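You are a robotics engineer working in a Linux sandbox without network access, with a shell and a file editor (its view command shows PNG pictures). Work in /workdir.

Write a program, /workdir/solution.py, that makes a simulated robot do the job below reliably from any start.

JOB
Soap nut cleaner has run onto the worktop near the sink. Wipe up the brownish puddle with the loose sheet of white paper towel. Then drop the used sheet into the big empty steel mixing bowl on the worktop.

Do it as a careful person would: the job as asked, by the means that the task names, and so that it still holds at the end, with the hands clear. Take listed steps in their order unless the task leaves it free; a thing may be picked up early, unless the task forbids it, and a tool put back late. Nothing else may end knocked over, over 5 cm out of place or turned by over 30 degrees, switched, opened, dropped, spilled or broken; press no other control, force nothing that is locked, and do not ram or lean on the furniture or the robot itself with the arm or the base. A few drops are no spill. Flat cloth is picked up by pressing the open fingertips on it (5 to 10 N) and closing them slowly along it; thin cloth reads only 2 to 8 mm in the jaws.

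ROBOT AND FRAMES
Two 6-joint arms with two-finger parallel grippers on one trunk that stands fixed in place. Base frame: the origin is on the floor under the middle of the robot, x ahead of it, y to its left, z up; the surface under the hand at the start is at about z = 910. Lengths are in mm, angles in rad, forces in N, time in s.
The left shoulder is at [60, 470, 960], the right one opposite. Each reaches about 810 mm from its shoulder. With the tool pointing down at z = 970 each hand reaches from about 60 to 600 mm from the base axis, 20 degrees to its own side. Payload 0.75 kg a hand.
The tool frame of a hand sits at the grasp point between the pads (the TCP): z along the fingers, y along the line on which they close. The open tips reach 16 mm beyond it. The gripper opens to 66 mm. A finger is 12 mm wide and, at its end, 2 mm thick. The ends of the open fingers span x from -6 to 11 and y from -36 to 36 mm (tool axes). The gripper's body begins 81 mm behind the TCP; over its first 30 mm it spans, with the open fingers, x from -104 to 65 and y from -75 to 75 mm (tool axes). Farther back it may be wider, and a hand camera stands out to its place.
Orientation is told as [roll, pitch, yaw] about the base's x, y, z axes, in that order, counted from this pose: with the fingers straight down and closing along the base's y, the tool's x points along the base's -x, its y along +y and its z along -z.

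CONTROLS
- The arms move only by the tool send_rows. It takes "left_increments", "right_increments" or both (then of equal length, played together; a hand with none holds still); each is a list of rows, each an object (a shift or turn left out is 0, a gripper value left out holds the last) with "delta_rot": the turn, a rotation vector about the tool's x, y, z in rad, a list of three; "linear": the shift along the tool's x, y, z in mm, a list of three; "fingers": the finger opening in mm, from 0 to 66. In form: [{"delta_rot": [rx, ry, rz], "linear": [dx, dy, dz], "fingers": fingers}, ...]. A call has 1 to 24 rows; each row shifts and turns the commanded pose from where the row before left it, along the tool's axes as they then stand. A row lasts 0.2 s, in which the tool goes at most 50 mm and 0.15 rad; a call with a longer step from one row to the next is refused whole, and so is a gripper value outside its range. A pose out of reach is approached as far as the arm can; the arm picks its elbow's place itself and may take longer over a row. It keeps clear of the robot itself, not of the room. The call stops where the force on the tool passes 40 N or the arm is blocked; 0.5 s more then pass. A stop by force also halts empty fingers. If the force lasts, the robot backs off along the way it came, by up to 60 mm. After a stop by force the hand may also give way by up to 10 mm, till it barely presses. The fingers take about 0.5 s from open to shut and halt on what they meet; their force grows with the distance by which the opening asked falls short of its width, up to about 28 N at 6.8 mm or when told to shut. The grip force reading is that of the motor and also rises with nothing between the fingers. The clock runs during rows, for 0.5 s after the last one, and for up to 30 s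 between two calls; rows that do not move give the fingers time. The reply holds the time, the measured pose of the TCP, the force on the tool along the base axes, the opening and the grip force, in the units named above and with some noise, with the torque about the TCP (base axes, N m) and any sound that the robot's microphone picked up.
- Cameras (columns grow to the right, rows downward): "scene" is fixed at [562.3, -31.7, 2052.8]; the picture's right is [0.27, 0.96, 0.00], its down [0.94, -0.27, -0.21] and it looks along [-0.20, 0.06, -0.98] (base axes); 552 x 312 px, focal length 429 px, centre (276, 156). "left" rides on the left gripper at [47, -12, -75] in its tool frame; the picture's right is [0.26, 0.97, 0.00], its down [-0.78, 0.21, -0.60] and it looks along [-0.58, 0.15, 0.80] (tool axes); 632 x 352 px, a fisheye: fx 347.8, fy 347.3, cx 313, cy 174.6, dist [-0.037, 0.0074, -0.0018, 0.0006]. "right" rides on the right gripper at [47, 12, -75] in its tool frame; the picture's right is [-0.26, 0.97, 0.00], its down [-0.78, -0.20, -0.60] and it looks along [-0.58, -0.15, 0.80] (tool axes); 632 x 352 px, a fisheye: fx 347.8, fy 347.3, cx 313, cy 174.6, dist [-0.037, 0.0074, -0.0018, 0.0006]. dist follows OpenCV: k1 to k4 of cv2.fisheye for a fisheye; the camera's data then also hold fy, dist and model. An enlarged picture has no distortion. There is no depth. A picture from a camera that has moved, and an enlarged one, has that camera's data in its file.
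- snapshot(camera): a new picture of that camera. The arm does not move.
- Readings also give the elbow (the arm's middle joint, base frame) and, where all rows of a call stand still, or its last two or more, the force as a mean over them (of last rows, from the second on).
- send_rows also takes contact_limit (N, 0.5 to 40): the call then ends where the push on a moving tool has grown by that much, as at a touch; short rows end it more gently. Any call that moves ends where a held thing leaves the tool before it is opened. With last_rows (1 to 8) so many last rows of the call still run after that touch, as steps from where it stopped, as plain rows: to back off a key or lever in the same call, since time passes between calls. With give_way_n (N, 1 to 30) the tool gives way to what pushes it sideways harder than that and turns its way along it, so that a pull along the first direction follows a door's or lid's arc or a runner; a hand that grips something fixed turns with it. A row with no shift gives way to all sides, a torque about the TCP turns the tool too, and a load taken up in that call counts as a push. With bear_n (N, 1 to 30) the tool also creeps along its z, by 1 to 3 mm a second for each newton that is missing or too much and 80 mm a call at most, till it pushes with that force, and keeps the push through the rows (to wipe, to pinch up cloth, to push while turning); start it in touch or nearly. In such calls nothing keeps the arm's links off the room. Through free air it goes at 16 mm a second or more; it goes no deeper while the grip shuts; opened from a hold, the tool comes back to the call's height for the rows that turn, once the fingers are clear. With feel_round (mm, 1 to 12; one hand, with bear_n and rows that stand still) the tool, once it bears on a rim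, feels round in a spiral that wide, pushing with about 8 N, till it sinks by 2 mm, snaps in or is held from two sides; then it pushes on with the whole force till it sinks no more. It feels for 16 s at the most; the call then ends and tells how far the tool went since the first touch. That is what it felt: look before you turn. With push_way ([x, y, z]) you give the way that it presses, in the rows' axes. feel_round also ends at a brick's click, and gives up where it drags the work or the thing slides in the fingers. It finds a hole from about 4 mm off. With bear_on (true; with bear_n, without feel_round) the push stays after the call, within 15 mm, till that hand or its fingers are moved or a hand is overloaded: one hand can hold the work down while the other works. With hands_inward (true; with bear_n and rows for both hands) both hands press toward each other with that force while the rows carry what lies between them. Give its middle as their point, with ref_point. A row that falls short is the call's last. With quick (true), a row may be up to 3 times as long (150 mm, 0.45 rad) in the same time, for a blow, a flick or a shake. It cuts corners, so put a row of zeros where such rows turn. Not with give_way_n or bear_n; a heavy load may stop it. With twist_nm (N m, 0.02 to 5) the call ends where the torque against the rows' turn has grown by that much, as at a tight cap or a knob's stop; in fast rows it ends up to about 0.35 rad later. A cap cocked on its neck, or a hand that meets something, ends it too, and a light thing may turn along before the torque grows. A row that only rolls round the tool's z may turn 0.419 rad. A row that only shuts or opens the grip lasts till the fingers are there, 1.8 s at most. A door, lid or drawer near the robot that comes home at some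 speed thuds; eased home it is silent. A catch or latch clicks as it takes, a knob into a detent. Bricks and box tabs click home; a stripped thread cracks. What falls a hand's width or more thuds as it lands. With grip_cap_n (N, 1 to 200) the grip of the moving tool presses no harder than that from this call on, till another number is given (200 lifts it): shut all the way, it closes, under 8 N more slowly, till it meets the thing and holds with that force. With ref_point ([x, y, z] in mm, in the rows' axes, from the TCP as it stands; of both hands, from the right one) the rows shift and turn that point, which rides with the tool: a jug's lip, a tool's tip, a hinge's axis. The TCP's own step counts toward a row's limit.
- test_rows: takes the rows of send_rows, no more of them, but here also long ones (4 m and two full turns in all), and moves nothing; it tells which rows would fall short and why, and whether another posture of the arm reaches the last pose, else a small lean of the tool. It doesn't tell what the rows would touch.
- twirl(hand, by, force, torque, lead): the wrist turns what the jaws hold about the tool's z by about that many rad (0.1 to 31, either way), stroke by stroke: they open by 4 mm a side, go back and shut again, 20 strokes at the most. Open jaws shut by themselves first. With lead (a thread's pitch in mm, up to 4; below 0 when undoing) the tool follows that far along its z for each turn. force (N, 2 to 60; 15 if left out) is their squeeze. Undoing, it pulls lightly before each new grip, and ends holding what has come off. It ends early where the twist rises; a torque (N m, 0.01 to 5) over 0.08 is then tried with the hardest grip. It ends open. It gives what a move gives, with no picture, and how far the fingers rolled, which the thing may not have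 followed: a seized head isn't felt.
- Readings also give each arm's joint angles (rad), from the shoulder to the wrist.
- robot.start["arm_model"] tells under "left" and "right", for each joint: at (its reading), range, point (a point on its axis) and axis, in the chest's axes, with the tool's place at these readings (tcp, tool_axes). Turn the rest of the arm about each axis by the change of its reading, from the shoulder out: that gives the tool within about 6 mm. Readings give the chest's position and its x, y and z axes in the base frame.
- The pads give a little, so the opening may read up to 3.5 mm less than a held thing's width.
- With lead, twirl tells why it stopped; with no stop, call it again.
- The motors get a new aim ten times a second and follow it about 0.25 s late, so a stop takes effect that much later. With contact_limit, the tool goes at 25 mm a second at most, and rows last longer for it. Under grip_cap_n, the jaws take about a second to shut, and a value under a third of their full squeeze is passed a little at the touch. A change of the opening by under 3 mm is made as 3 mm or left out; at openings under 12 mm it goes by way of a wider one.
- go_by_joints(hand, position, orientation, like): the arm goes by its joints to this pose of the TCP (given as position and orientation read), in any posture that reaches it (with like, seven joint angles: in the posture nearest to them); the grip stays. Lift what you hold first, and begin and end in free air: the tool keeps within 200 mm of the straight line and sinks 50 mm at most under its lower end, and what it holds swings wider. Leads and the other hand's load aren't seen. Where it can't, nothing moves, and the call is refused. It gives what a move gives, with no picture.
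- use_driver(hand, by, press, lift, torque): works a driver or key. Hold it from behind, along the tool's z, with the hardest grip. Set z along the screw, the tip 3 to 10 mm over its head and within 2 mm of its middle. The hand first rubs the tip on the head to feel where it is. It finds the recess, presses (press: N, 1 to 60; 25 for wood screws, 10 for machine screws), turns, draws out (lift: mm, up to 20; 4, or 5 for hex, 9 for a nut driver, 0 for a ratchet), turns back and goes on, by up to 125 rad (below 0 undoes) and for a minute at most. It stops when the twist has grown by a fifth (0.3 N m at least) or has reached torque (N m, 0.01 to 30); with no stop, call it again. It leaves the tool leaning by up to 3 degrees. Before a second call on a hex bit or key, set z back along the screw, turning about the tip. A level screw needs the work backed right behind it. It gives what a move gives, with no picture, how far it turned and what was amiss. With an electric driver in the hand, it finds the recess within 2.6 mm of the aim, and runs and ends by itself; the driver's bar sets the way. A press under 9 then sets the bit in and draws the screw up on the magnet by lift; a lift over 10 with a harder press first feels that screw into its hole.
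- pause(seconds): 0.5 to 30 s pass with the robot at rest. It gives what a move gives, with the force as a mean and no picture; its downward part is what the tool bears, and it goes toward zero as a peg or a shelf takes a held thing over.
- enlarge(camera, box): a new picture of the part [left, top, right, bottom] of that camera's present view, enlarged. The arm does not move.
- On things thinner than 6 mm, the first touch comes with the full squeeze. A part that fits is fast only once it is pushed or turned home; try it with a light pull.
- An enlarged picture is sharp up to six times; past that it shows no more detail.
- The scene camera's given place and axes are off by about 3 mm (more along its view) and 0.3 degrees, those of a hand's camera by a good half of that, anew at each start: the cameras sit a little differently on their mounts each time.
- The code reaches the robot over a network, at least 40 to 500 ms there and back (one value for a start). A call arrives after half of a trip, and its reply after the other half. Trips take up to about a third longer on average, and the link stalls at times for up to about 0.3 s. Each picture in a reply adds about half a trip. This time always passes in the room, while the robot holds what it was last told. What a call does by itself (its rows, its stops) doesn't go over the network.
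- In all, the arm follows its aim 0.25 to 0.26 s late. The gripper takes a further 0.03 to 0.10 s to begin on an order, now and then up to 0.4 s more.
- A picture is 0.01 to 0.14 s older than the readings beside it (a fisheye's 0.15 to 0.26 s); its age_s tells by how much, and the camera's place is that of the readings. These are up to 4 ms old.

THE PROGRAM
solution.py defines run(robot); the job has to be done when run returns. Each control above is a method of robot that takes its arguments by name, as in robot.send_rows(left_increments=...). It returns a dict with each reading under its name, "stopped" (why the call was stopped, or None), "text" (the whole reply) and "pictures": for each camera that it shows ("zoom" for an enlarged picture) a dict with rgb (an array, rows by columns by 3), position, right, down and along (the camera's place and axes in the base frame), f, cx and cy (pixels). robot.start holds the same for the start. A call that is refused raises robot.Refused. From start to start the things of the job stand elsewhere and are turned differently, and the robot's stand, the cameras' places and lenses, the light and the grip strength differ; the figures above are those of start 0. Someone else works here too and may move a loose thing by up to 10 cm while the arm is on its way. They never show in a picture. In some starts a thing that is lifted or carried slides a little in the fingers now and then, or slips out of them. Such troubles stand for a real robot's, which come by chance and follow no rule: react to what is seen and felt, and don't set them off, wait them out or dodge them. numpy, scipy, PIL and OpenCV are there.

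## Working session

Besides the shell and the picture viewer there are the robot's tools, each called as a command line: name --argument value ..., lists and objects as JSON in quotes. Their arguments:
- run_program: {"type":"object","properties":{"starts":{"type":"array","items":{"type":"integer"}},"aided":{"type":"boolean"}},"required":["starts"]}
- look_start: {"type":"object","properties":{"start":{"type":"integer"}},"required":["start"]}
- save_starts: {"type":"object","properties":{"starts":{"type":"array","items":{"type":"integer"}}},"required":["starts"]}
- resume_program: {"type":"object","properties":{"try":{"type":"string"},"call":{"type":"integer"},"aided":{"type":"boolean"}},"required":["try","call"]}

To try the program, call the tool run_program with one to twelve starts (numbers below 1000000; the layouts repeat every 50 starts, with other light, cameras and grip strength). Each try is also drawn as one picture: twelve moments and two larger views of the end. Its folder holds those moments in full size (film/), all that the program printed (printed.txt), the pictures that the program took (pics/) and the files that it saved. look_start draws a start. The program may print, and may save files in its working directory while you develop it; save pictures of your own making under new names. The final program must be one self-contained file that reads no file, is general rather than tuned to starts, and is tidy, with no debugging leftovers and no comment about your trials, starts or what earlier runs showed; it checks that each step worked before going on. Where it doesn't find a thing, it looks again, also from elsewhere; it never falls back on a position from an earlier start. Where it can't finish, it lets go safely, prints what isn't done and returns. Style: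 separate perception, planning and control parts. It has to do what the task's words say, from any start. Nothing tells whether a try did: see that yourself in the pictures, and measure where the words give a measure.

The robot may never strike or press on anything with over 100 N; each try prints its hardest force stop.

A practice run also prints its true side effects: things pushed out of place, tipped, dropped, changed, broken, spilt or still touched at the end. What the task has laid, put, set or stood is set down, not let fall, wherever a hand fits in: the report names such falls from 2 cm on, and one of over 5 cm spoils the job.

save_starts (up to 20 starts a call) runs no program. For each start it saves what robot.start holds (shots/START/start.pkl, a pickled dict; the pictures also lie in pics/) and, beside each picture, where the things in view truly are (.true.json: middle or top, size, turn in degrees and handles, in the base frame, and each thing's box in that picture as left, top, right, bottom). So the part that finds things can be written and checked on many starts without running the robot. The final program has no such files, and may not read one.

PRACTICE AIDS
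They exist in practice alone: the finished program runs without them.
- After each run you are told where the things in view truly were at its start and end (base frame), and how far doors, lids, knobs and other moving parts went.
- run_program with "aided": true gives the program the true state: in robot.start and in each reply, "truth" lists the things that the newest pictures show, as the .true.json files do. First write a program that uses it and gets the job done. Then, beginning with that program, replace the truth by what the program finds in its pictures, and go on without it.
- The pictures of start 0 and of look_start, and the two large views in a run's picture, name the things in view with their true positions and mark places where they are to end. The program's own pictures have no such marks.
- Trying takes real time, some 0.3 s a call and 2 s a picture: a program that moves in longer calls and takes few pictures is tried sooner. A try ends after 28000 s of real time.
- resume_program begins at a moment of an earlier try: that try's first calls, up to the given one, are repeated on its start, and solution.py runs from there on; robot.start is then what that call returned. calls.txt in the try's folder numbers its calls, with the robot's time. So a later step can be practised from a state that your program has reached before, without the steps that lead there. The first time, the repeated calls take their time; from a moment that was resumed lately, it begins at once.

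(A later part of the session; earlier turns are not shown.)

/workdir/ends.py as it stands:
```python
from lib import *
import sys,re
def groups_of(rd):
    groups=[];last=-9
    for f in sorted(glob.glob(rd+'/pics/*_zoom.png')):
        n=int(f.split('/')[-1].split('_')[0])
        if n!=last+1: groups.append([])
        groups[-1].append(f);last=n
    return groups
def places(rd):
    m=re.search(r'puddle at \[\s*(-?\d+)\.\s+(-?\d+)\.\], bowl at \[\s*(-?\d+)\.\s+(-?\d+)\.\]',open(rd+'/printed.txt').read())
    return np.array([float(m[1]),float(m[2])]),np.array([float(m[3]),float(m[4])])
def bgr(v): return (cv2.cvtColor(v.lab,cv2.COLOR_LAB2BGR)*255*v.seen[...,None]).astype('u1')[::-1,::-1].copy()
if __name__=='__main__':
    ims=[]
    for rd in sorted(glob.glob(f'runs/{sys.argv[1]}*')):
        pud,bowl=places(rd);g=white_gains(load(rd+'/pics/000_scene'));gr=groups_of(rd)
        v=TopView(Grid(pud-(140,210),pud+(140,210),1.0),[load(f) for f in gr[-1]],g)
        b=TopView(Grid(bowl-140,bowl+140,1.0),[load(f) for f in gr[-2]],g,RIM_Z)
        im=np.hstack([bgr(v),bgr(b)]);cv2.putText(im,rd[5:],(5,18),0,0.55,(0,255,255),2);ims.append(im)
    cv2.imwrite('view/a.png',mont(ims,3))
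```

```bash
cd /workdir && ls && wc -l src/*.py && cat src/a_head.py src/b_perc.py
```

```text
__pycache__
build.sh
ends.py
hull.py
kin.py
lib.py
lib0.py
mkfault.py
mont.py
mp.py
pics
rect.py
runs
shots
solution.py
src
start0
stats.py
tall.py
tbowl.py
tdrop.py
tfilter.py
tperc.py
tplan.py
twb.py
view
   28 src/a_head.py
  280 src/b_perc.py
  185 src/c_plan.py
  132 src/d_ctrl.py
  301 src/e_job.py
   34 src/z_dev.py
    9 src/z_exp.py
   69 src/z_fault.py
    2 src/z_tab.py
 1040 total
"""Wipe up the puddle with the loose paper towel, then drop the sheet into the steel bowl.

Lengths are in mm and places in the base frame. The file has four parts:
perception (pictures to places), planning (places to poses and strokes),
control (poses to robot calls) and the job, which checks every step.
"""
from dataclasses import dataclass
from itertools import product

import cv2
import numpy as np
from scipy.spatial.transform import Rotation

TOP_Z = 910.0
BOWL_RADIUS = 130.0
RIM_Z = TOP_Z + 125.0
SHEET_HANG = 135.0
LONGEST_HANG = 260.0


class Trouble(Exception):
    """A step did not work; the job takes stock and tries again."""


class GiveUp(Exception):
    """The job cannot be finished."""


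# ---------------------------------------------------------------- perception

def project(picture, points):
    """Pixel columns and rows of base-frame points in a pinhole or fisheye picture."""
    rays = np.asarray(points, float) - picture["position"]
    x, y, z = (rays @ np.asarray(picture[axis]) for axis in ("right", "down", "along"))
    if picture.get("model") == "fisheye":
        off_axis = np.maximum(np.hypot(x, y), 1e-6)
        angle = np.arctan2(off_axis, z)
        bent = angle * (1 + sum(k * angle ** (2 * i + 2) for i, k in enumerate(picture["dist"])))
        scale = bent / off_axis
    else:
        scale = 1 / np.maximum(z, 1e-6)
    return (picture["cx"] + picture["f"] * x * scale,
            picture["cy"] + picture.get("fy", picture["f"]) * y * scale)


def white_gains(picture):
    """Colour gains that make the brightest things white; their tint is read where not clipped."""
    pixels = picture["rgb"].reshape(-1, 3).astype(np.float32)
    level = np.percentile(pixels.mean(axis=1), 98)
    unclipped = pixels[pixels.max(axis=1) < 246]
    brightness = unclipped.mean(axis=1)
    bright = brightness >= np.percentile(brightness, 98)
    tint = np.median(unclipped[bright] / brightness[bright, None], axis=0)
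    return 0.92 / (level * tint)


def to_lab(rgb, gains):
    """Balanced Lab colours, in which clipped highlights stay white."""
    balanced = np.minimum(rgb * gains, min(1.0, 255 * gains.min()))
    return cv2.cvtColor(balanced.astype(np.float32), cv2.COLOR_RGB2LAB)


class Grid:
    """A rectangle of a level plane, with rows along x and columns along y."""

    def __init__(self, low, high, step):
        self.low, self.step = np.asarray(low, float), step
        axes = [np.arange(a, b, step) for a, b in zip(low, high)]
        self.xy = np.stack(np.meshgrid(*axes, indexing="ij"), axis=-1)
        self.shape = self.xy.shape[:2]

    def points(self, z):
        return np.dstack([self.xy, np.full(self.shape, z)])

    def near(self, centre, radius):
        return np.linalg.norm(self.xy - centre, axis=-1) < radius

    def area(self, mask):
        return np.count_nonzero(mask) * self.step ** 2

    def read(self, layer, xy):
        """The layer's values at places, from the nearest cells."""
        index = np.rint((np.asarray(xy) - self.low) / self.step).astype(int)
        index = np.clip(index, 0, np.array(self.shape) - 1)
        return layer[index[..., 0], index[..., 1]]

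    def depth(self, mask):
        """How far inside the mask each cell lies."""
        padded = np.pad(mask, 1).astype(np.uint8)
        return cv2.distanceTransform(padded, cv2.DIST_L2, 5)[1:-1, 1:-1] * self.step

    def grow(self, mask, by):
        return cv2.distanceTransform((~mask).astype(np.uint8), cv2.DIST_L2, 5) <= by / self.step

    def opened(self, mask, radius):
        return self.grow(self.depth(mask) > radius, radius) & mask

    def closed(self, mask, radius):
        return ~self.grow(~self.grow(mask, radius), radius)

    def blobs(self, mask, least_area):
        count, labels, stats, _ = cv2.connectedComponentsWithStats(mask.astype(np.uint8))
        areas = stats[:, cv2.CC_STAT_AREA] * self.step ** 2
        return [labels == i for i in range(1, count) if areas[i] >= least_area]


class TopView:
    """Pictures from one place laid flat on a level plane, in white-balanced Lab colours.

    The slack is how far a place in the view may be off; a hand's camera has much more of it.
    """

    def __init__(self, grid, pictures, gains, z=TOP_Z, slack=4.0):
        self.grid, self.z, self.slack = grid, z, slack
        self.eye = np.asarray(pictures[0]["position"])
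        self.lab = np.zeros(grid.shape + (3,), np.float32)
        self.seen = np.zeros(grid.shape, bool)
        for picture in pictures:
            u, v = (c.astype(np.float32) - 0.5 for c in project(picture, grid.points(z)))
            height, width = picture["rgb"].shape[:2]
            inside = (u >= 0) & (u <= width - 1) & (v >= 0) & (v <= height - 1)
            flat = cv2.remap(to_lab(picture["rgb"], gains), u, v, cv2.INTER_LINEAR,
                             borderMode=cv2.BORDER_REPLICATE)
            fresh = ~self.seen & (inside | (picture is pictures[-1]))
            self.lab[fresh] = flat[fresh]
            self.seen |= inside

    def smooth(self, sigma):
        """Lightness, redness and yellowness, blurred over sigma mm."""
        return cv2.split(cv2.GaussianBlur(self.lab, (0, 0), sigma / self.grid.step))

    def stone(self):
        """The bare red stone of the worktop."""
        light, red, yellow = self.smooth(4)
        mask = (red > 5) & (yellow - red < 9) & (red > 0.085 * light)
        return self.grid.opened(self.grid.closed(mask, 5), 6) & self.seen

    def white(self):
        light, red, yellow = self.smooth(2)
        return self.grid.closed((light > 79) & (np.hypot(red, yellow) < 10), 5) & self.seen

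    def pale(self):
        """Whatever could be paper, dry or stained."""
        light, red, yellow = self.smooth(3)
        return (light > 44) & (red < 0.085 * light) & (yellow - red < 27) & self.seen

    def liquid(self):
        light, red, yellow = self.smooth(0.8)
        return (yellow - red > 17) & (yellow > 17) & (light > 30) & self.seen

    def hidden_by_bowl(self, bowl):
        """The cells that the bowl covers or hides, as the camera sees it."""
        mask = np.zeros(self.grid.shape, bool)
        for z in np.linspace(TOP_Z, RIM_Z, 6):
            scale = (self.eye[2] - self.z) / (self.eye[2] - z)
            centre = self.eye[:2] + (bowl - self.eye[:2]) * scale
            mask |= self.grid.near(centre, bowl_radius_at(z) * scale + self.slack + 5)
        return mask

    def share_of_stone_round(self, blob, stone):
        ring = self.grid.grow(blob, 25) & ~self.grid.grow(blob, 8) & self.seen
        return stone[ring].mean() if ring.any() else 0.0


def bowl_radius_at(z):
    """An upper bound of the bowl's outer radius at a height."""
    return np.clip(75 + 0.75 * (z - TOP_Z), 75, BOWL_RADIUS)


def find_flat_sheet(view):
    """The outline of the clean sheet: plain white, wider than a hand, with stone round it."""
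    grid, white, stone = view.grid, view.white(), view.stone()
    depth = grid.depth(white)
    best, best_score = None, 0.35
    for core in grid.blobs(depth > 62, 100):
        blob = grid.opened(grid.grow(core, 110) & view.pale(), 25)
        score = view.share_of_stone_round(blob, stone)
        if depth[core].max() < 150 and score > best_score:
            best, best_score = blob, score
    return best


def find_fallen_sheet(view, free, bowl):
    """The outline of paper in any shape on worktop that is known to be free of other things."""
    grid = view.grid
    paper = view.pale() & (grid.depth(free) > view.slack) & ~view.hidden_by_bowl(bowl)
    blobs = grid.blobs(grid.opened(grid.closed(paper, 6), 10), 1500)
    return max(blobs, key=np.count_nonzero, default=None)


def thickest_place(grid, outline):
    """The middle of an outline, or the place near it that is farthest from its border."""
    depth = grid.depth(outline)
    inner = grid.xy[depth > 0.8 * depth.max()]
    return inner[np.linalg.norm(inner - grid.xy[outline].mean(axis=0), axis=1).argmin()]


def sheet_has_moved(before, now, outline):
    """Whether stone shows where the sheet lay, or white paper on the stone beside it."""
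    grid = now.grid
    bared = (grid.depth(outline) > 6) & now.stone()
    covered = grid.grow(outline, 110) & (grid.depth(before.stone()) > 6) & now.white()
    return grid.area(bared | covered) > 2000


def find_drops(view, where):
    """The places and area of all that is yellower than the stone in a close view."""
    grid = view.grid
    _, red, yellow = view.smooth(1.0)
    where = where & view.seen
    drops = grid.blobs(where & (yellow - red > np.median((yellow - red)[where]) + 6.5), 5)
    wet = np.any(drops, axis=0) if drops else np.zeros(grid.shape, bool)
    return grid.xy[wet], grid.area(wet)


def find_new_paper(view, empty):
    """The outline of paper in a close view of the bowl, beside one of the bowl when empty."""
    light, red, yellow = view.smooth(2)
    light_before, red_before, yellow_before = empty.smooth(2)
    changed = (light - light_before > 14) | (yellow - yellow_before > 4.5) | (red_before - red > 6)
    return view.grid.opened(view.grid.closed(changed & (light > 35), 5), 10)


def find_perch(grid, paper, bowl):
    """The place on the rim across which paper lies, if there is one."""
    angles = np.radians(np.arange(360))
    spokes = np.column_stack([np.cos(angles), np.sin(angles)])
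    inside, outside = (grid.read(paper, bowl + (BOWL_RADIUS + by) * spokes) for by in (-14, 8))
    if np.count_nonzero(inside & outside) < 6:
        return None
    spoke = spokes[inside & outside].mean(axis=0)
    return bowl + BOWL_RADIUS * spoke / np.linalg.norm(spoke)


def find_puddle(view):
    """The outline of the largest yellow-brown patch that lies on bare stone."""
    grid, stone = view.grid, view.stone()
    patches = [blob for blob in grid.blobs(grid.closed(view.liquid(), 4), 600)
               if view.share_of_stone_round(blob, stone) > 0.6]
    plain = [blob for blob in patches if np.median(view.lab[blob][:, 2]) < 45]
    return max(plain, key=lambda blob: blob.sum() * view.share_of_stone_round(blob, stone) ** 4,
               default=None)


def find_bowl(view, last=None):
    """The middle of the steel bowl: a round rim with grey inside, in a view at rim height."""
    grid = view.grid
    light, red, yellow = view.smooth(1.5)
    slopes = [(cv2.Sobel(c, cv2.CV_32F, 0, 1) / 8, cv2.Sobel(c, cv2.CV_32F, 1, 0) / 8)
              for c in (light, 2 * red)]
    support = np.zeros(grid.shape, np.float32)
    angles = np.linspace(0, 2 * np.pi, 72, endpoint=False)
    for cos, sin in zip(np.cos(angles), np.sin(angles)):
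        across = sum(np.abs(dx * cos + dy * sin) - 2 * np.abs(dy * cos - dx * sin)
                     for dx, dy in slopes)
        edge = np.clip(across / (1.5 * grid.step), 0, 1).astype(np.float32) * view.seen
        edge = cv2.dilate(edge, np.ones((3, 3), np.uint8))
        reach = (BOWL_RADIUS - 2) / grid.step
        shift = np.array([[1, 0, -reach * sin], [0, 1, -reach * cos]], np.float32)
        support += cv2.warpAffine(edge, shift, grid.shape[::-1]) / len(angles)
    support = cv2.GaussianBlur(support, (0, 0), 1)
    if last is None:
        size = int(1.3 * BOWL_RADIUS / grid.step)
        steel = (np.hypot(red, yellow) < 10) & view.seen
        support *= cv2.blur(steel.astype(np.float32), (size, size)) > 0.8
    else:
        support *= grid.near(last, 125)
    peak = np.unravel_index(support.argmax(), grid.shape)
    return grid.xy[peak] if support[peak] > 0.62 else None


class Eyes:
    """Takes pictures and lays them flat."""

    CLOSE_UP_MM_PER_PIXEL = 0.9

    def __init__(self, robot):
        self.robot = robot
        self.scene = robot.start["pictures"]["scene"]
        self.gains = white_gains(self.scene)
        self.grid = Grid((100, -650), (900, 700), 2.0)

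    def look(self, camera="scene"):
        """The whole work area, at the height of the worktop and at that of the bowl's rim."""
        picture = self.robot.snapshot(camera=camera)["pictures"][camera]
        gains, slack = (self.gains, 4.0) if camera == "scene" else (white_gains(picture), 45.0)
        return tuple(TopView(self.grid, [picture], gains, z, slack) for z in (TOP_Z, RIM_Z))

    def look_closely(self, middle, half_size, z=TOP_Z):
        """A fine view of a rectangle, put together from enlarged scene pictures."""
        grid = Grid(middle - half_size, middle + half_size, 1.0)
        height, width = self.scene["rgb"].shape[:2]
        size = np.array([width, height])
        pixels = np.stack(project(self.scene, grid.points(z)), axis=-1).reshape(-1, 2)
        low, high = np.clip([pixels.min(axis=0) - 2, pixels.max(axis=0) + 2], 0, size)
        distance = np.linalg.norm(self.scene["position"] - np.append(middle, z))
        tile = size * min(1.0, self.CLOSE_UP_MM_PER_PIXEL * self.scene["f"] / distance)
        counts = np.ceil((high - low) / (tile - 4)).astype(int)
        if counts.min() < 1:
            return TopView(grid, [self.scene], self.gains, z)
        across, down = (np.linspace(a, b, n + 1) for a, b, n in zip(low, high, counts))
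        boxes = [np.clip([[left - 2, top - 2], [right + 2, bottom + 2]], 0, size)
                 for left, right in zip(across, across[1:]) for top, bottom in zip(down, down[1:])]
        pictures = [self.robot.enlarge(camera="scene", box=[int(c) for c in box.flat])
                    ["pictures"]["zoom"] for box in boxes]
        return TopView(grid, pictures, self.gains, z)
```

```bash
cd /workdir && cat src/c_plan.py src/d_ctrl.py
```

```text
# ------------------------------------------------------------------ planning

FINGERS_DOWN = np.diag([-1.0, 1.0, -1.0])
TOUCH_Z = TOP_Z + 19
HOVER_Z = TOUCH_Z + 20
CARRY_Z = TOP_Z + 200
OVER_RIM_Z = RIM_Z + SHEET_HANG + 20
SAG = 22.0


def box_points(xs, ys, zs):
    axes = [np.linspace(a, b, int(np.ceil((b - a) / 30)) + 1) for a, b in (xs, ys, zs)]
    return np.stack(np.meshgrid(*axes), axis=-1).reshape(-1, 3)


HAND_BODY = np.vstack([box_points((-30, 30), (-78, 78), (-125, -81)),
                       box_points((-110, 65), (-35, 35), (-150, -81)),
                       box_points((-70, 45), (-45, 45), (-240, -150))])
HAND = np.vstack([HAND_BODY, box_points((-6, 11), (-36, 36), (-30, 16)),
                  box_points((-20, 20), (-65, 65), (-81, -45))])


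@dataclass
class Pose:
    position: np.ndarray
    axes: np.ndarray

    def shifted(self, by):
        return Pose(self.position + by, self.axes)


def attitude(heading, lean):
    """Tool axes with the fingers leaning out along a heading, by so many degrees."""
    return Rotation.from_euler("ZY", [heading, -np.radians(lean)]).as_matrix() @ FINGERS_DOWN


class Reach:
    """What one arm can reach. Leaning the hand outward lengthens it."""

    EASY, UTMOST = 0.94, 0.98

    def __init__(self, model, chest):
        joints = np.array(model["point"]) + chest
        self.shoulder, elbow, wrist = joints[1], joints[3], joints[5]
        self.length = np.linalg.norm(elbow - self.shoulder) + np.linalg.norm(wrist - elbow)
        self.hand_length = np.linalg.norm(np.array(model["tcp"]) + chest - wrist)

    def distance(self, xy):
        return np.linalg.norm(xy - self.shoulder[:2])

    def outward(self, xy):
        return (xy - self.shoulder[:2]) / self.distance(xy)

    def heading(self, xy):
        return np.arctan2(*self.outward(xy)[::-1])

    def stretch(self, positions, axes):
        wrists = positions - self.hand_length * axes[:, 2]
        return np.linalg.norm(wrists - self.shoulder, axis=-1) / self.length

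    def pose(self, xy, z, least_lean=20, most_lean=90):
        """The most upright pose that reaches a place with ease, else one that just does."""
        position = np.append(xy, z)
        for lean in np.arange(least_lean, most_lean + 0.1):
            axes = attitude(self.heading(xy), lean)
            if self.stretch(position, axes) <= self.EASY:
                break
        return Pose(position, axes) if self.stretch(position, axes) <= self.UTMOST else None

    def pose_towards(self, xy, z, least_lean=20, most_lean=90):
        """Like pose, but drawn in towards the shoulder as far as it has to be."""
        for short in np.arange(0, self.distance(xy), 5.0):
            pose = self.pose(xy - short * self.outward(xy), z, least_lean, most_lean)
            if pose is not None:
                return pose
        raise GiveUp("a place is out of reach")


def clear_of_bowl(positions, axes, bowl, margin):
    """For each position, whether the whole hand stays outside the bowl."""
    points = np.atleast_2d(positions)[:, None, :] + HAND @ axes.T
    beside = np.linalg.norm(points[..., :2] - bowl, axis=-1) - bowl_radius_at(points[..., 2])
    return (np.maximum(beside, points[..., 2] - RIM_Z) > margin).all(axis=1)


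def plan_pinch(reach, grid, outline, free, bowl):
    """The pose that pinches the sheet near its middle, with both fingertips on free worktop."""
    middle, depth = thickest_place(grid, outline), grid.depth(outline)
    xy = np.vstack([middle, grid.xy[::3, ::3][depth[::3, ::3] > min(30, 0.4 * depth.max())]])
    places = np.column_stack([xy, np.full(len(xy), TOUCH_Z)])
    plans = []
    for lean, swing in product(range(20, 41, 4), (0, -25, 25, -50, 50)):
        axes = attitude(reach.heading(middle) + np.radians(swing), lean)
        stretch = reach.stretch(places, axes)
        fingertips = xy[:, None] + np.outer((-42, 42), axes[:2, 1])
        usable = ((stretch <= reach.UTMOST) & grid.read(free, fingertips).all(axis=1)
                  & clear_of_bowl(places, axes, bowl, 15))
        costs = (np.linalg.norm(xy - middle, axis=1) + 300 * np.maximum(stretch - reach.EASY, 0)
                 + 0.5 * lean + 2 * max(lean - 32, 0) + 0.3 * abs(swing))
        if usable.any():
            plans.append((costs[usable].min(), Pose(places[usable][costs[usable].argmin()], axes)))
    if not plans:
        raise GiveUp("the sheet lies where the hand cannot get at it")
    return min(plans, key=lambda plan: plan[0])[1]


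def bottom_of_vee(before, least, after):
    """Where a V through three evenly spaced values has its tip, in steps from the middle one."""
    return (before - after) / (2 * max(before - least, after - least, 1e-6))


def plan_lanes(wet, shift):
    """Corners of a path that runs to and fro along y over the wet places, and past them."""
    spacing, overrun = 34.0, 38.0
    low, span = wet[:, 0].min(), np.ptp(wet[:, 0]) + 1
    bands = ((wet[:, 0] - low) / span * np.ceil(span / spacing)).astype(int)
    corners = []
    for number, band in enumerate(np.unique(bands)):
        (x0, y0), (x1, y1) = wet[bands == band].min(axis=0), wet[bands == band].max(axis=0)
        x = (x0 + x1) / 2 + shift
        lane = [(x, y1 + overrun), (x, y0 - overrun)]
        corners += lane[::-1] if number % 2 else lane
    if len(corners) == 2:
        corners.append(corners[0])
    return np.array(corners)


def resample(path, step):
    """Points along a path, at most a step apart."""
    pieces = [np.linspace(a, b, int(np.ceil(np.linalg.norm(b - a) / step)) + 1)[1:]
              for a, b in zip(path, path[1:])]
    return np.vstack([path[:1]] + pieces)


def plan_wipe(reach, corners, free_places, bowl):
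    """The hand's axes and its path, kept on free worktop, in reach and clear of the bowl."""
    wish = resample(corners, 8.0)
    near = np.all((free_places > wish.min(axis=0) - 60) & (free_places < wish.max(axis=0) + 60), 1)
    places = np.column_stack([free_places[near], np.full(np.count_nonzero(near), TOUCH_Z)])
    gaps = np.linalg.norm((wish[:, None] - places[:, :2]) * (3, 1), axis=-1)
    by_bowl = np.linalg.norm(places[:, :2] - bowl, axis=1) < BOWL_RADIUS + 140
    plans = []
    for lean, swing in product((22, 28, 34), (0, -20, 20)):
        axes = attitude(reach.heading(wish.mean(axis=0)) + np.radians(swing), lean)
        usable = reach.stretch(places, axes) <= reach.UTMOST - 0.015
        usable[by_bowl] &= clear_of_bowl(places[by_bowl], axes, bowl, 18)
        if usable.any():
            misses, nearest = gaps[:, usable].min(axis=1), gaps[:, usable].argmin(axis=1)
            path = np.where(misses[:, None] < 7, wish, places[usable][nearest, :2])
            plans.append((misses.mean() + 0.12 * lean + 0.06 * abs(swing), axes, path))
    if not plans:
        raise GiveUp("the hand cannot get at the liquid")
    _, axes, path = min(plans, key=lambda plan: plan[0])
    return axes, resample(path, 10.0)


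def plan_drop(reach, bowl):
    """Poses high over the bowl, above its rim and in its mouth; None if the arm is too short."""
    outward, heading = reach.outward(bowl), reach.heading(bowl)
    entry = reach.pose_towards(bowl - 20 * outward, OVER_RIM_Z)
    if np.linalg.norm(entry.position[:2] - bowl) > 65:
        return None
    highs = (reach.pose_towards(bowl - 20 * outward, z)
             for z in np.arange(RIM_Z + LONGEST_HANG, OVER_RIM_Z, -15))
    high = next((pose for pose in highs if np.linalg.norm(pose.position[:2] - bowl) < 80), entry)
    for short, stretch in ((20, reach.EASY), (20, reach.UTMOST), (35, reach.UTMOST)):
        for lean in range(20, 81):
            axes = attitude(heading, lean)
            z = RIM_Z + max(5, 20 - (HAND_BODY @ axes[2]).min())
            position = np.append(bowl - short * outward, z)
            if reach.stretch(position + (0, 0, SAG), axes) <= stretch:
                return high, entry, Pose(position, axes)
    return None


def plan_hand_over(giver, taker, free_places, near, bowl):
    """The free place nearest to another where one arm can lay the sheet and the other pinch it."""
    for xy in free_places[np.linalg.norm(free_places - near, axis=1).argsort()]:
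        poses = [reach.pose(xy, TOUCH_Z, most_lean=28) for reach in (giver, taker)]
        if all(pose is not None and clear_of_bowl(pose.position, pose.axes, bowl, 40)[0]
               for pose in poses):
            return poses[0]
    raise GiveUp("no place is in reach of both hands")


# ------------------------------------------------------------------- control

class Arm:
    """One arm: keeps track of the commanded pose and turns poses into rows."""

    OPEN = 66.0
    ROWS_A_CALL = 24

    def __init__(self, robot, side):
        self.robot, self.side, self.reply = robot, side, robot.start
        self.reach = Reach(robot.start["arm_model"][side], np.array(robot.start["chest position"]))
        self.aim = self.measured()
        self.shut = False
        self.rest = Pose(self.reach.shoulder + (240, 0, 200), FINGERS_DOWN)

    def reading(self, name):
        return self.reply[f"{self.side}_{name}"]

    def measured(self):
        turn = Rotation.from_euler("xyz", self.reading("orientation")).as_matrix()
        return Pose(np.array(self.reading("position")), turn @ FINGERS_DOWN)

    def holds(self):
        return self.shut and self.reading("gripper_width") > 0.4

    def play(self, rows, **options):
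        held = self.holds()
        for first in range(0, len(rows), self.ROWS_A_CALL):
            chunk = {f"{self.side}_increments": rows[first:first + self.ROWS_A_CALL]}
            self.reply = self.robot.send_rows(**chunk, **options)
            if self.reply["stopped"]:
                self.aim = self.measured()
                raise Trouble(self.reply["stopped"])
            if held and not self.holds():
                self.aim = self.measured()
                raise Trouble("the sheet has left the fingers")

    def move(self, *poses, step=30.0):
        """Straight lines through the poses, at most a step a row."""
        rows = []
        for pose in poses:
            shift = pose.position - self.aim.position
            turn = Rotation.from_matrix(self.aim.axes.T @ pose.axes).as_rotvec()
            count = int(np.ceil(max(np.linalg.norm(shift) / step, np.linalg.norm(turn) / 0.12, 1)))
            for i in range(count):
                axes = self.aim.axes @ Rotation.from_rotvec(turn * i / count).as_matrix()
                rows.append({"linear": (axes.T @ shift / count).tolist(),
                             "delta_rot": (turn / count).tolist()})
            self.aim = pose
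        self.play(rows)

    def sink_to(self, pose):
        """Comes down to a pose from above, without letting the soft joints sag below it."""
        self.move(pose.shifted((0, 0, SAG)), step=15)
        for _ in range(3):
            above = self.measured().position[2] - pose.position[2]
            if above > 5:
                self.move(self.aim.shifted((0, 0, 3 - above)), step=10)

    def lift(self, z=CARRY_Z):
        """Rises from a touch or a stop, and sets the commanded pose anew, which these blur."""
        here = self.measured().position
        self.aim = Pose(here, self.aim.axes)
        lean = np.degrees(np.arccos(-self.aim.axes[2, 2]))
        pose = self.reach.pose_towards(here[:2], max(z, here[2]), lean, max(lean, 45))
        self.move(pose, step=20)
        orientation = Rotation.from_matrix(pose.axes @ FINGERS_DOWN).as_euler("xyz")
        try:
            self.reply = self.robot.go_by_joints(
                hand=self.side, position=pose.position.tolist(),
                orientation=orientation.tolist(), like=self.reading("joint angles"))
        except self.robot.Refused:
            self.aim = Pose(self.measured().position + (0, 0, SAG / 2), pose.axes)

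    def bear(self, rows, force):
        """Plays rows while the fingertips press straight down."""
        self.play(rows, bear_n=force, push_way=(-self.aim.axes[2]).tolist())

    def touch_down(self, force):
        """Creeps down until the fingertips bear on the worktop."""
        for _ in range(6):
            before = self.measured().position[2]
            self.bear([{}] * 6, force)
            height = self.measured().position[2]
            if height < TOUCH_Z - 22:
                break
            if before - height < 1.0 and height < TOUCH_Z + 16:
                return
        raise Trouble("the fingertips did not come to bear on the worktop")

    def roll_by(self, angle, force):
        """Rolls the hand on its fingertips, and tells how high it then stands."""
        turn = np.array([np.radians(angle), 0.0, 0.0])
        count = int(abs(angle) / 1.5) + 1
        self.bear([{"delta_rot": (turn / count).tolist()}] * count + [{}] * 4, force)
        self.aim = Pose(self.aim.position, self.aim.axes @ Rotation.from_rotvec(turn).as_matrix())
        return self.measured().position[2]

    def level(self, force):
        """Brings both open fingertips to bear: at that roll, the hand stands lowest."""
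        step, farthest = 3.5, 3
        heights, at = {0: self.measured().position[2]}, 0
        while True:
            lowest = min(heights, key=heights.get)
            untried = [n for n in (lowest + 1, lowest - 1) if n not in heights]
            if not untried or abs(lowest) == farthest:
                break
            heights[untried[0]] = self.roll_by((untried[0] - at) * step, force)
            at = untried[0]
        if not untried:
            lowest += bottom_of_vee(*(heights[lowest + n] for n in (-1, 0, 1)))
        self.roll_by((lowest - at) * step, force)

    def pinch(self, force=None):
        """Closes the fingers slowly; with a force, along the sheet that they press on."""
        rows = [{"fingers": float(width)} for width in np.linspace(self.OPEN, 0, 17)[1:]] + [{}] * 3
        if force:
            self.bear(rows, force)
        else:
            self.play(rows)
        self.shut = True

    def stroke(self, path, force):
        steps = np.diff(path, axis=0) @ self.aim.axes[:2]
        self.bear([{"linear": step.tolist()} for step in steps], force)

    def open(self):
        self.shut = False
        if self.reading("gripper_width") < self.OPEN - 3:
            self.play([{"fingers": self.OPEN / 2}, {"fingers": self.OPEN}] + [{}] * 3)
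```

```bash
cd /workdir && cat src/e_job.py; cat build.sh; cat src/z_exp.py; ls runs/015_start*/pics
```

```text
# ----------------------------------------------------------------------- job

class Job:
    PINCH_FORCE = 7.0
    WIPE_FORCE = 5.0
    MOST_PASSES = 10
    MOST_TROUBLES = 14
    WIPE_ZONE = np.array([160.0, 210.0])
    BOWL_ZONE = np.array([160.0, 160.0])

    def __init__(self, robot):
        self.robot, self.eyes = robot, Eyes(robot)
        self.grid = self.eyes.grid
        self.arms = [Arm(robot, side) for side in ("left", "right")]
        self.bowl = self.perch = None
        self.passes = self.missed_pinches = 0
        self.dry = self.delivered = False

    # Looking

    def views(self):
        """Ever new views of the worktop: from the scene camera, then from the hands."""
        for _ in range(2):
            yield self.eyes.look()
        for arm in self.arms:
            if arm.holds():
                continue
            for share in (0.55, 0.15):
                xy = arm.rest.position[:2] * (1, share)
                arm.move(arm.reach.pose_towards(xy, TOP_Z + 330, least_lean=0, most_lean=15))
                yield self.eyes.look(arm.side)
            arm.move(arm.rest)
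        yield self.eyes.look()

    def survey(self):
        """Finds the puddle and the bowl, and notes the free worktop."""
        for arm in self.arms:
            if np.linalg.norm(arm.aim.position - arm.rest.position) > 40:
                arm.move(arm.rest.shifted((0, 0, max(0, arm.aim.position[2] - arm.rest.position[2]))))
        first, puddle = None, None
        for top, rim in self.views():
            first = first or top
            if puddle is None:
                puddle = find_puddle(top)
            if self.bowl is None:
                self.bowl = find_bowl(rim)
            if puddle is not None and self.bowl is not None:
                break
        else:
            raise GiveUp("the puddle or the steel bowl was not found")
        self.free = first.stone()
        for outline in (puddle, find_flat_sheet(first)):
            if outline is not None:
                self.free |= self.grid.grow(outline, 14)
        self.free = self.grid.closed(self.free, 8)
        self.puddle = self.grid.xy[puddle].mean(axis=0)
        self.wet = self.grid.xy[self.grid.grow(puddle, 15)]
        self.empty_bowl = self.eyes.look_closely(self.bowl, self.BOWL_ZONE, RIM_Z)
        print(f"puddle at {self.puddle.round()}, bowl at {self.bowl.round()}")

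    def free_places(self, margin):
        return self.grid.xy[::2, ::2][self.grid.depth(self.free)[::2, ::2] > margin]

    def follow_bowl(self, top, rim):
        """Notes where the bowl stands now, and tells whether it has been moved."""
        bowl = find_bowl(rim, self.bowl)
        if bowl is None or np.linalg.norm(bowl - self.bowl) < rim.slack + 10:
            return False
        print(f"the bowl now stands at {bowl.round()}")
        bared = top.stone() & self.grid.grow(top.hidden_by_bowl(self.bowl), 20)
        self.free = self.grid.closed(self.free | bared, 8)
        self.bowl = bowl
        return True

    def check_bowl(self):
        if self.follow_bowl(*self.eyes.look()):
            raise Trouble("the bowl was moved")

    def locate_sheet(self):
        for top, rim in self.views():
            self.follow_bowl(top, rim)
            outline = None if self.passes else find_flat_sheet(top)
            if outline is None:
                outline = find_fallen_sheet(top, self.free, self.bowl)
            if outline is not None:
                return outline
        raise GiveUp("the sheet was not found")

    def check_delivery(self):
        """Looks whether the sheet lies in the bowl, and all of it."""
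        top, rim = self.eyes.look()
        self.follow_bowl(top, rim)
        view = self.eyes.look_closely(self.bowl, self.BOWL_ZONE, RIM_Z)
        paper = find_new_paper(view, self.empty_bowl)
        inside = view.grid.area(paper & view.grid.near(self.bowl, BOWL_RADIUS - 8))
        self.perch = find_perch(view.grid, paper, self.bowl)
        beside = find_fallen_sheet(top, self.free, self.bowl)
        self.delivered = inside > 2500 and self.perch is None and beside is None
        print(f"paper in the bowl: {inside:.0f} mm2, on its rim: {self.perch is not None}, "
              f"on the worktop: {beside is not None}")

    # Moving

    def travel(self, pose):
        """Goes to a pose in free air, higher up where the way leads past the bowl."""
        arm = self.arm
        start, end = arm.aim.position, pose.position
        way = np.linspace(start, end, 20)[1:-1]
        if np.linalg.norm(way[:, :2] - self.bowl, axis=1).min() < BOWL_RADIUS + 45:
            rises = [arm.reach.pose_towards(p[:2], OVER_RIM_Z)
                     for p in (start, end) if p[2] < OVER_RIM_Z - 10]
            arm.move(*rises, pose)
        else:
            arm.move(pose)

    def come_down(self, pose):
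        """Goes to just above a pose at the worktop."""
        arm = self.arm
        lean = np.degrees(np.arccos(-pose.axes[2, 2]))
        self.travel(arm.reach.pose_towards(pose.position[:2], CARRY_Z, lean, max(lean, 45)))
        self.check_bowl()
        arm.move(pose.shifted((0, 0, HOVER_Z - TOUCH_Z)), step=20)

    def stand_aside(self):
        """Carries the sheet out of the camera's view of the wiped place."""
        arm = self.arm
        xy = self.puddle + (0, np.sign(arm.reach.shoulder[1]) * (self.WIPE_ZONE[1] + 130))
        by_bowl = np.linalg.norm(xy - self.bowl) < BOWL_RADIUS + 150
        self.travel(arm.reach.pose_towards(xy, OVER_RIM_Z if by_bowl else CARRY_Z))

    # Steps

    def fetch_sheet(self, arm=None):
        outline = self.locate_sheet()
        middle = thickest_place(self.grid, outline)
        before, _ = self.eyes.look()
        self.arm = arm = arm or min(self.arms, key=lambda a: a.reach.distance(middle))
        pose = plan_pinch(arm.reach, self.grid, outline, self.free, self.bowl)
        print(f"pinching the sheet at {pose.position[:2].round()} with the {arm.side} hand")
        force = self.PINCH_FORCE + min(3, 2 * self.missed_pinches)
        arm.open()
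        self.come_down(pose)
        arm.touch_down(force)
        if sheet_has_moved(before, self.eyes.look()[0], outline):
            raise Trouble("the sheet was moved")
        arm.level(force)
        arm.pinch(force)
        self.lift_sheet(CARRY_Z)

    def pluck_sheet(self):
        """Takes the sheet off the bowl's rim, with the fingertips just over the steel."""
        perch, self.perch = self.perch, None
        self.arm = arm = min(self.arms, key=lambda a: a.reach.distance(perch))
        print(f"plucking the sheet off the rim at {perch.round()} with the {arm.side} hand")
        height = RIM_Z + (TOUCH_Z - TOP_Z) + 2 - 3 * min(self.missed_pinches, 2)
        arm.open()
        self.travel(arm.reach.pose_towards(perch, OVER_RIM_Z))
        arm.sink_to(arm.reach.pose_towards(perch, height, most_lean=40))
        arm.pinch()
        self.lift_sheet(OVER_RIM_Z)

    def lift_sheet(self, z):
        if not self.arm.holds():
            self.missed_pinches += 1
            raise Trouble("the pinch caught nothing")
        self.arm.lift(z)
        self.missed_pinches = 0

    def wipe_once(self):
        """One pass over the wet places. The first begins by letting the sheet soak."""
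        arm = self.arm
        corners = plan_lanes(self.wet, shift=(0, 0, 12, -12)[self.passes % 4])
        if self.passes == 0:
            corners = np.vstack([self.puddle, corners])
        axes, path = plan_wipe(arm.reach, corners, self.free_places(24), self.bowl)
        self.come_down(Pose(np.append(path[0], TOUCH_Z), axes))
        self.passes += 1
        arm.touch_down(self.WIPE_FORCE)
        if self.passes == 1:
            arm.bear([{}] * 40, self.WIPE_FORCE)
        arm.stroke(path, self.WIPE_FORCE)
        arm.lift()

    def inspect(self):
        """Looks closely for liquid that is left."""
        self.stand_aside()
        self.follow_bowl(*self.eyes.look())
        view = self.eyes.look_closely(self.puddle, self.WIPE_ZONE)
        on_worktop = self.grid.read(self.grid.depth(self.free) > 5, view.grid.xy)
        self.wet, area = find_drops(view, on_worktop & ~view.hidden_by_bowl(self.bowl))
        print(f"after {self.passes} passes, {area:.0f} mm2 of liquid are left")
        self.dry = area <= (0 if self.passes < 4 else 80)

    def wipe_dry(self):
        if self.passes and not self.dry:
            self.inspect()
        while not self.dry and self.passes < self.MOST_PASSES:
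            self.wipe_once()
            self.inspect()

    def hand_over(self):
        """Lays the sheet down for the other arm, which is nearer to the bowl."""
        giver = self.arm
        taker = next(arm for arm in self.arms if arm is not giver)
        if plan_drop(taker.reach, self.bowl) is None:
            raise GiveUp("the bowl is out of reach")
        pose = plan_hand_over(giver.reach, taker.reach, self.free_places(90), self.puddle, self.bowl)
        self.come_down(pose)
        giver.open()
        giver.lift()
        self.travel(giver.rest)
        self.fetch_sheet(taker)

    def deliver(self):
        """Lowers the sheet into the bowl and lets go."""
        arm = self.arm
        plan = plan_drop(arm.reach, self.bowl)
        if plan is None:
            self.hand_over()
            return
        high, entry, release = plan
        here = arm.aim.position[:2]
        gate = arm.reach.pose_towards(here + 0.3 * (self.bowl - here), high.position[2], 30)
        arm.move(gate, high, step=25)
        self.check_bowl()
        arm.move(entry, step=15)
        arm.sink_to(release)
        self.check_bowl()
        arm.open()
        arm.move(entry, step=20)
        self.travel(arm.rest)
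        self.check_delivery()
        if not self.delivered:
            raise Trouble("the sheet does not lie in the bowl")

    def recover(self):
        """Frees the hand after a trouble; an empty one goes back to rest."""
        arm = self.arm
        if not arm.holds():
            arm.open()
        by_bowl = np.linalg.norm(arm.measured().position[:2] - self.bowl) < BOWL_RADIUS + 45
        arm.lift(OVER_RIM_Z if by_bowl else CARRY_Z)
        if not arm.holds():
            self.travel(arm.rest)
            if self.passes:
                self.check_delivery()

    def work(self):
        self.survey()
        troubles, upset = 0, False
        while not self.delivered:
            try:
                if upset:
                    self.recover()
                    upset = False
                elif self.perch is not None:
                    self.pluck_sheet()
                elif not self.arm.holds():
                    self.fetch_sheet()
                else:
                    self.wipe_dry()
                    self.deliver()
            except Trouble as trouble:
                print(f"trouble: {trouble}")
                troubles, upset = troubles + 1, True
                if troubles > self.MOST_TROUBLES:
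                    raise GiveUp("too many steps went wrong") from trouble

    def let_go(self):
        """Lays a held sheet on the worktop and takes the hand clear."""
        arm = self.arm
        if self.bowl is None:
            return
        arm.lift()
        if arm.holds():
            self.stand_aside()
            pose = arm.reach.pose_towards(arm.aim.position[:2], HOVER_Z + 20, most_lean=32)
            if clear_of_bowl(pose.position, pose.axes, self.bowl, 20)[0]:
                arm.move(pose, step=20)
        arm.open()
        arm.lift()
        self.travel(arm.rest)


def run(robot):
    job = Job(robot)
    try:
        job.work()
    except (GiveUp, Trouble, robot.Refused) as reason:
        print(f"stopping: {reason}")
        try:
            job.let_go()
        except (GiveUp, Trouble, robot.Refused) as fault:
            print(f"could not clear the hand: {fault}")
    if not job.dry:
        print("not done: the puddle is not all wiped up")
    if not job.delivered:
        print("not done: the sheet is not in the steel bowl")
    if job.dry and job.delivered:
        print("done: the worktop is dry and the sheet lies in the steel bowl")
#!/bin/bash
cd /workdir; cat src/a_head.py src/b_perc.py src/c_plan.py src/d_ctrl.py src/e_job.py > solution.py
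for f in "$@"; do cat src/$f.py >> solution.py; done
python3 -c "import ast;ast.parse(open('solution.py').read())"


def run(robot):
    job = Job(robot); job.survey()
    for arm in job.arms:
        for y in (300, 170, 50):
            arm.move(arm.reach.pose_towards(np.array([250, y * np.sign(arm.reach.shoulder[1])]), TOP_Z + 330, least_lean=0, most_lean=15))
            robot.snapshot(camera=arm.side)
        arm.move(arm.rest)
runs/015_start101/pics:
000_left.json
000_left.png
000_right.json
000_right.png
000_scene.json
000_scene.png
001_scene.json
001_scene.png
002_zoom.json
002_zoom.png
003_zoom.json
003_zoom.png
005_left.json
005_left.png
008_left.json
008_left.png
010_left.json
010_left.png
014_right.json
014_right.png
016_right.json
016_right.png
019_right.json
019_right.png

runs/015_start115/pics:
000_left.json
000_left.png
000_right.json
000_right.png
000_scene.json
000_scene.png
001_scene.json
001_scene.png
002_zoom.json
002_zoom.png
003_zoom.json
003_zoom.png
005_left.json
005_left.png
008_left.json
008_left.png
010_left.json
010_left.png
014_right.json
014_right.png
016_right.json
016_right.png
019_right.json
019_right.png

runs/015_start2/pics:
000_left.json
000_left.png
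000_right.json
000_right.png
000_scene.json
000_scene.png
001_scene.json
001_scene.png
002_zoom.json
002_zoom.png
003_zoom.json
003_zoom.png
005_left.json
005_left.png
008_left.json
008_left.png
010_left.json
010_left.png
014_right.json
014_right.png
016_right.json
016_right.png
019_right.json
019_right.png

runs/015_start50/pics:
000_left.json
000_left.png
000_right.json
000_right.png
000_scene.json
000_scene.png
001_scene.json
001_scene.png
002_zoom.json
002_zoom.png
003_zoom.json
003_zoom.png
005_left.json
005_left.png
007_left.json
007_left.png
010_left.json
010_left.png
014_right.json
014_right.png
016_right.json
016_right.png
018_right.json
018_right.png
```

```bash
cd /workdir && cat lib.py tall.py tbowl.py tfilter.py; python3 - <<'E'
import glob, cv2, numpy as np
rows=[]
for s in (50,101,115):
    fs=sorted(f for f in glob.glob(f'runs/015_start{s}/pics/*.png') if ('left' in f or 'right' in f) and not f.split('/')[-1].startswith('000'))
    ims=[cv2.resize(cv2.imread(f),(474,264)) for f in fs]
    rows.append(np.hstack(ims[:3])); rows.append(np.hstack(ims[3:6]))
cv2.imwrite('view/a.png',np.vstack(rows))
E
```

```text
import json,itertools,glob,pickle
exec(open('/workdir/solution.py').read().split('\n_run = run')[0])
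from mont import mont
def load(f):
    f=f[:-4] if f.endswith('.png') else f
    p={k:(np.array(v) if isinstance(v,list) else v) for k,v in json.load(open(f+'.json')).items()};p['rgb']=cv2.imread(f+'.png')[:,:,::-1];return p
from lib import *
import os,sys,builtins
pr=builtins.print
import lib; lib.print=lambda *a:None
S=[int(a) for a in sys.argv[1:]] or sorted(int(s) for s in os.listdir('shots'))
for s in S:
    d=pickle.load(open(f'shots/{s}/start.pkl','rb'));p=d['pictures']['scene']
    t={o['name']:o for o in json.load(open(f'shots/{s}/pics/000_scene.true.json'))['things']}
    class Rb:
        start=d
        def snapshot(s,camera): return d
        def enlarge(s,camera,box): return {'pictures':{'zoom':p}}
        def send_rows(s,**k): return d
    try:
        j=Job(Rb());j.survey();a=j.arms[0];top,rim=j.eyes.look()
        o=find_flat_sheet(top);pp=plan_pinch(a.reach,j.grid,o,j.free,j.bowl);ln=lambda ax:round(np.degrees(np.arccos(-ax[2,2])))
        sh=np.array(t['paper towel']['centre'][:2]);bw=np.array(t['steel mixing bowl']['centre'][:2])
        dr=plan_drop(a.reach,j.bowl)
        ghost=find_fallen_sheet(top,j.free&~j.grid.grow(o,5)&~j.grid.near(j.puddle,60),j.bowl)
        zone=(np.abs(j.grid.xy-j.puddle-(0,50))<(85,150)).all(-1)&~top.hidden_by_bowl(j.bowl)
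        pr(s,'sheet',(pp.position[:2]-sh).round(),ln(pp.axes),"bowl",(j.bowl-bw).round(),'pud',(j.puddle-sh+(265,137)).round(),'free %.2f'%j.free[zone].mean(),'ghost',ghost is not None,'drop',dr and [(round(np.linalg.norm(q.position[:2]-j.bowl)),round(q.position[2]),ln(q.axes)) for q in dr], np.round(d['left_position']),np.round(d['right_position']) if abs(d['right_position'][1]+470)>20 else '')
    except Exception as e: pr(s,'FAIL',repr(e))
from ends import *
for rd in sorted(glob.glob('runs/01[34]*')):
    try:
        pud,bowl=places(rd);g=white_gains(load(rd+'/pics/000_scene'));gr=groups_of(rd)
        G=Grid(bowl-160,bowl+160,1.0)
        e,b=(TopView(G,[load(f) for f in x]+[load(rd+'/pics/000_scene' if x is gr[0] else sorted(glob.glob(rd+'/pics/*scene.png'))[-1])],g,RIM_Z) for x in (gr[0],gr[-2]))
        m=find_new_paper(b,e);print(rd[5:],G.area(m&G.near(bowl,122)),G.area(m&~G.near(bowl,135)),find_perch(G,m,bowl))
    except Exception as x: print(rd,x)
import sys,re
n=0
for l in sys.stdin:
    n+=1
    v=[abs(float(x)) for x in re.findall(r'-?\d+\.(?!\d)',l.split('free')[0])]
    if 'FAIL' in l or 'True' in l or 'None' in l or not v or max(v)>12 or 'free 1.00' not in l: print(l.rstrip()[:75], l.rstrip()[-22:])
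print(n)
```

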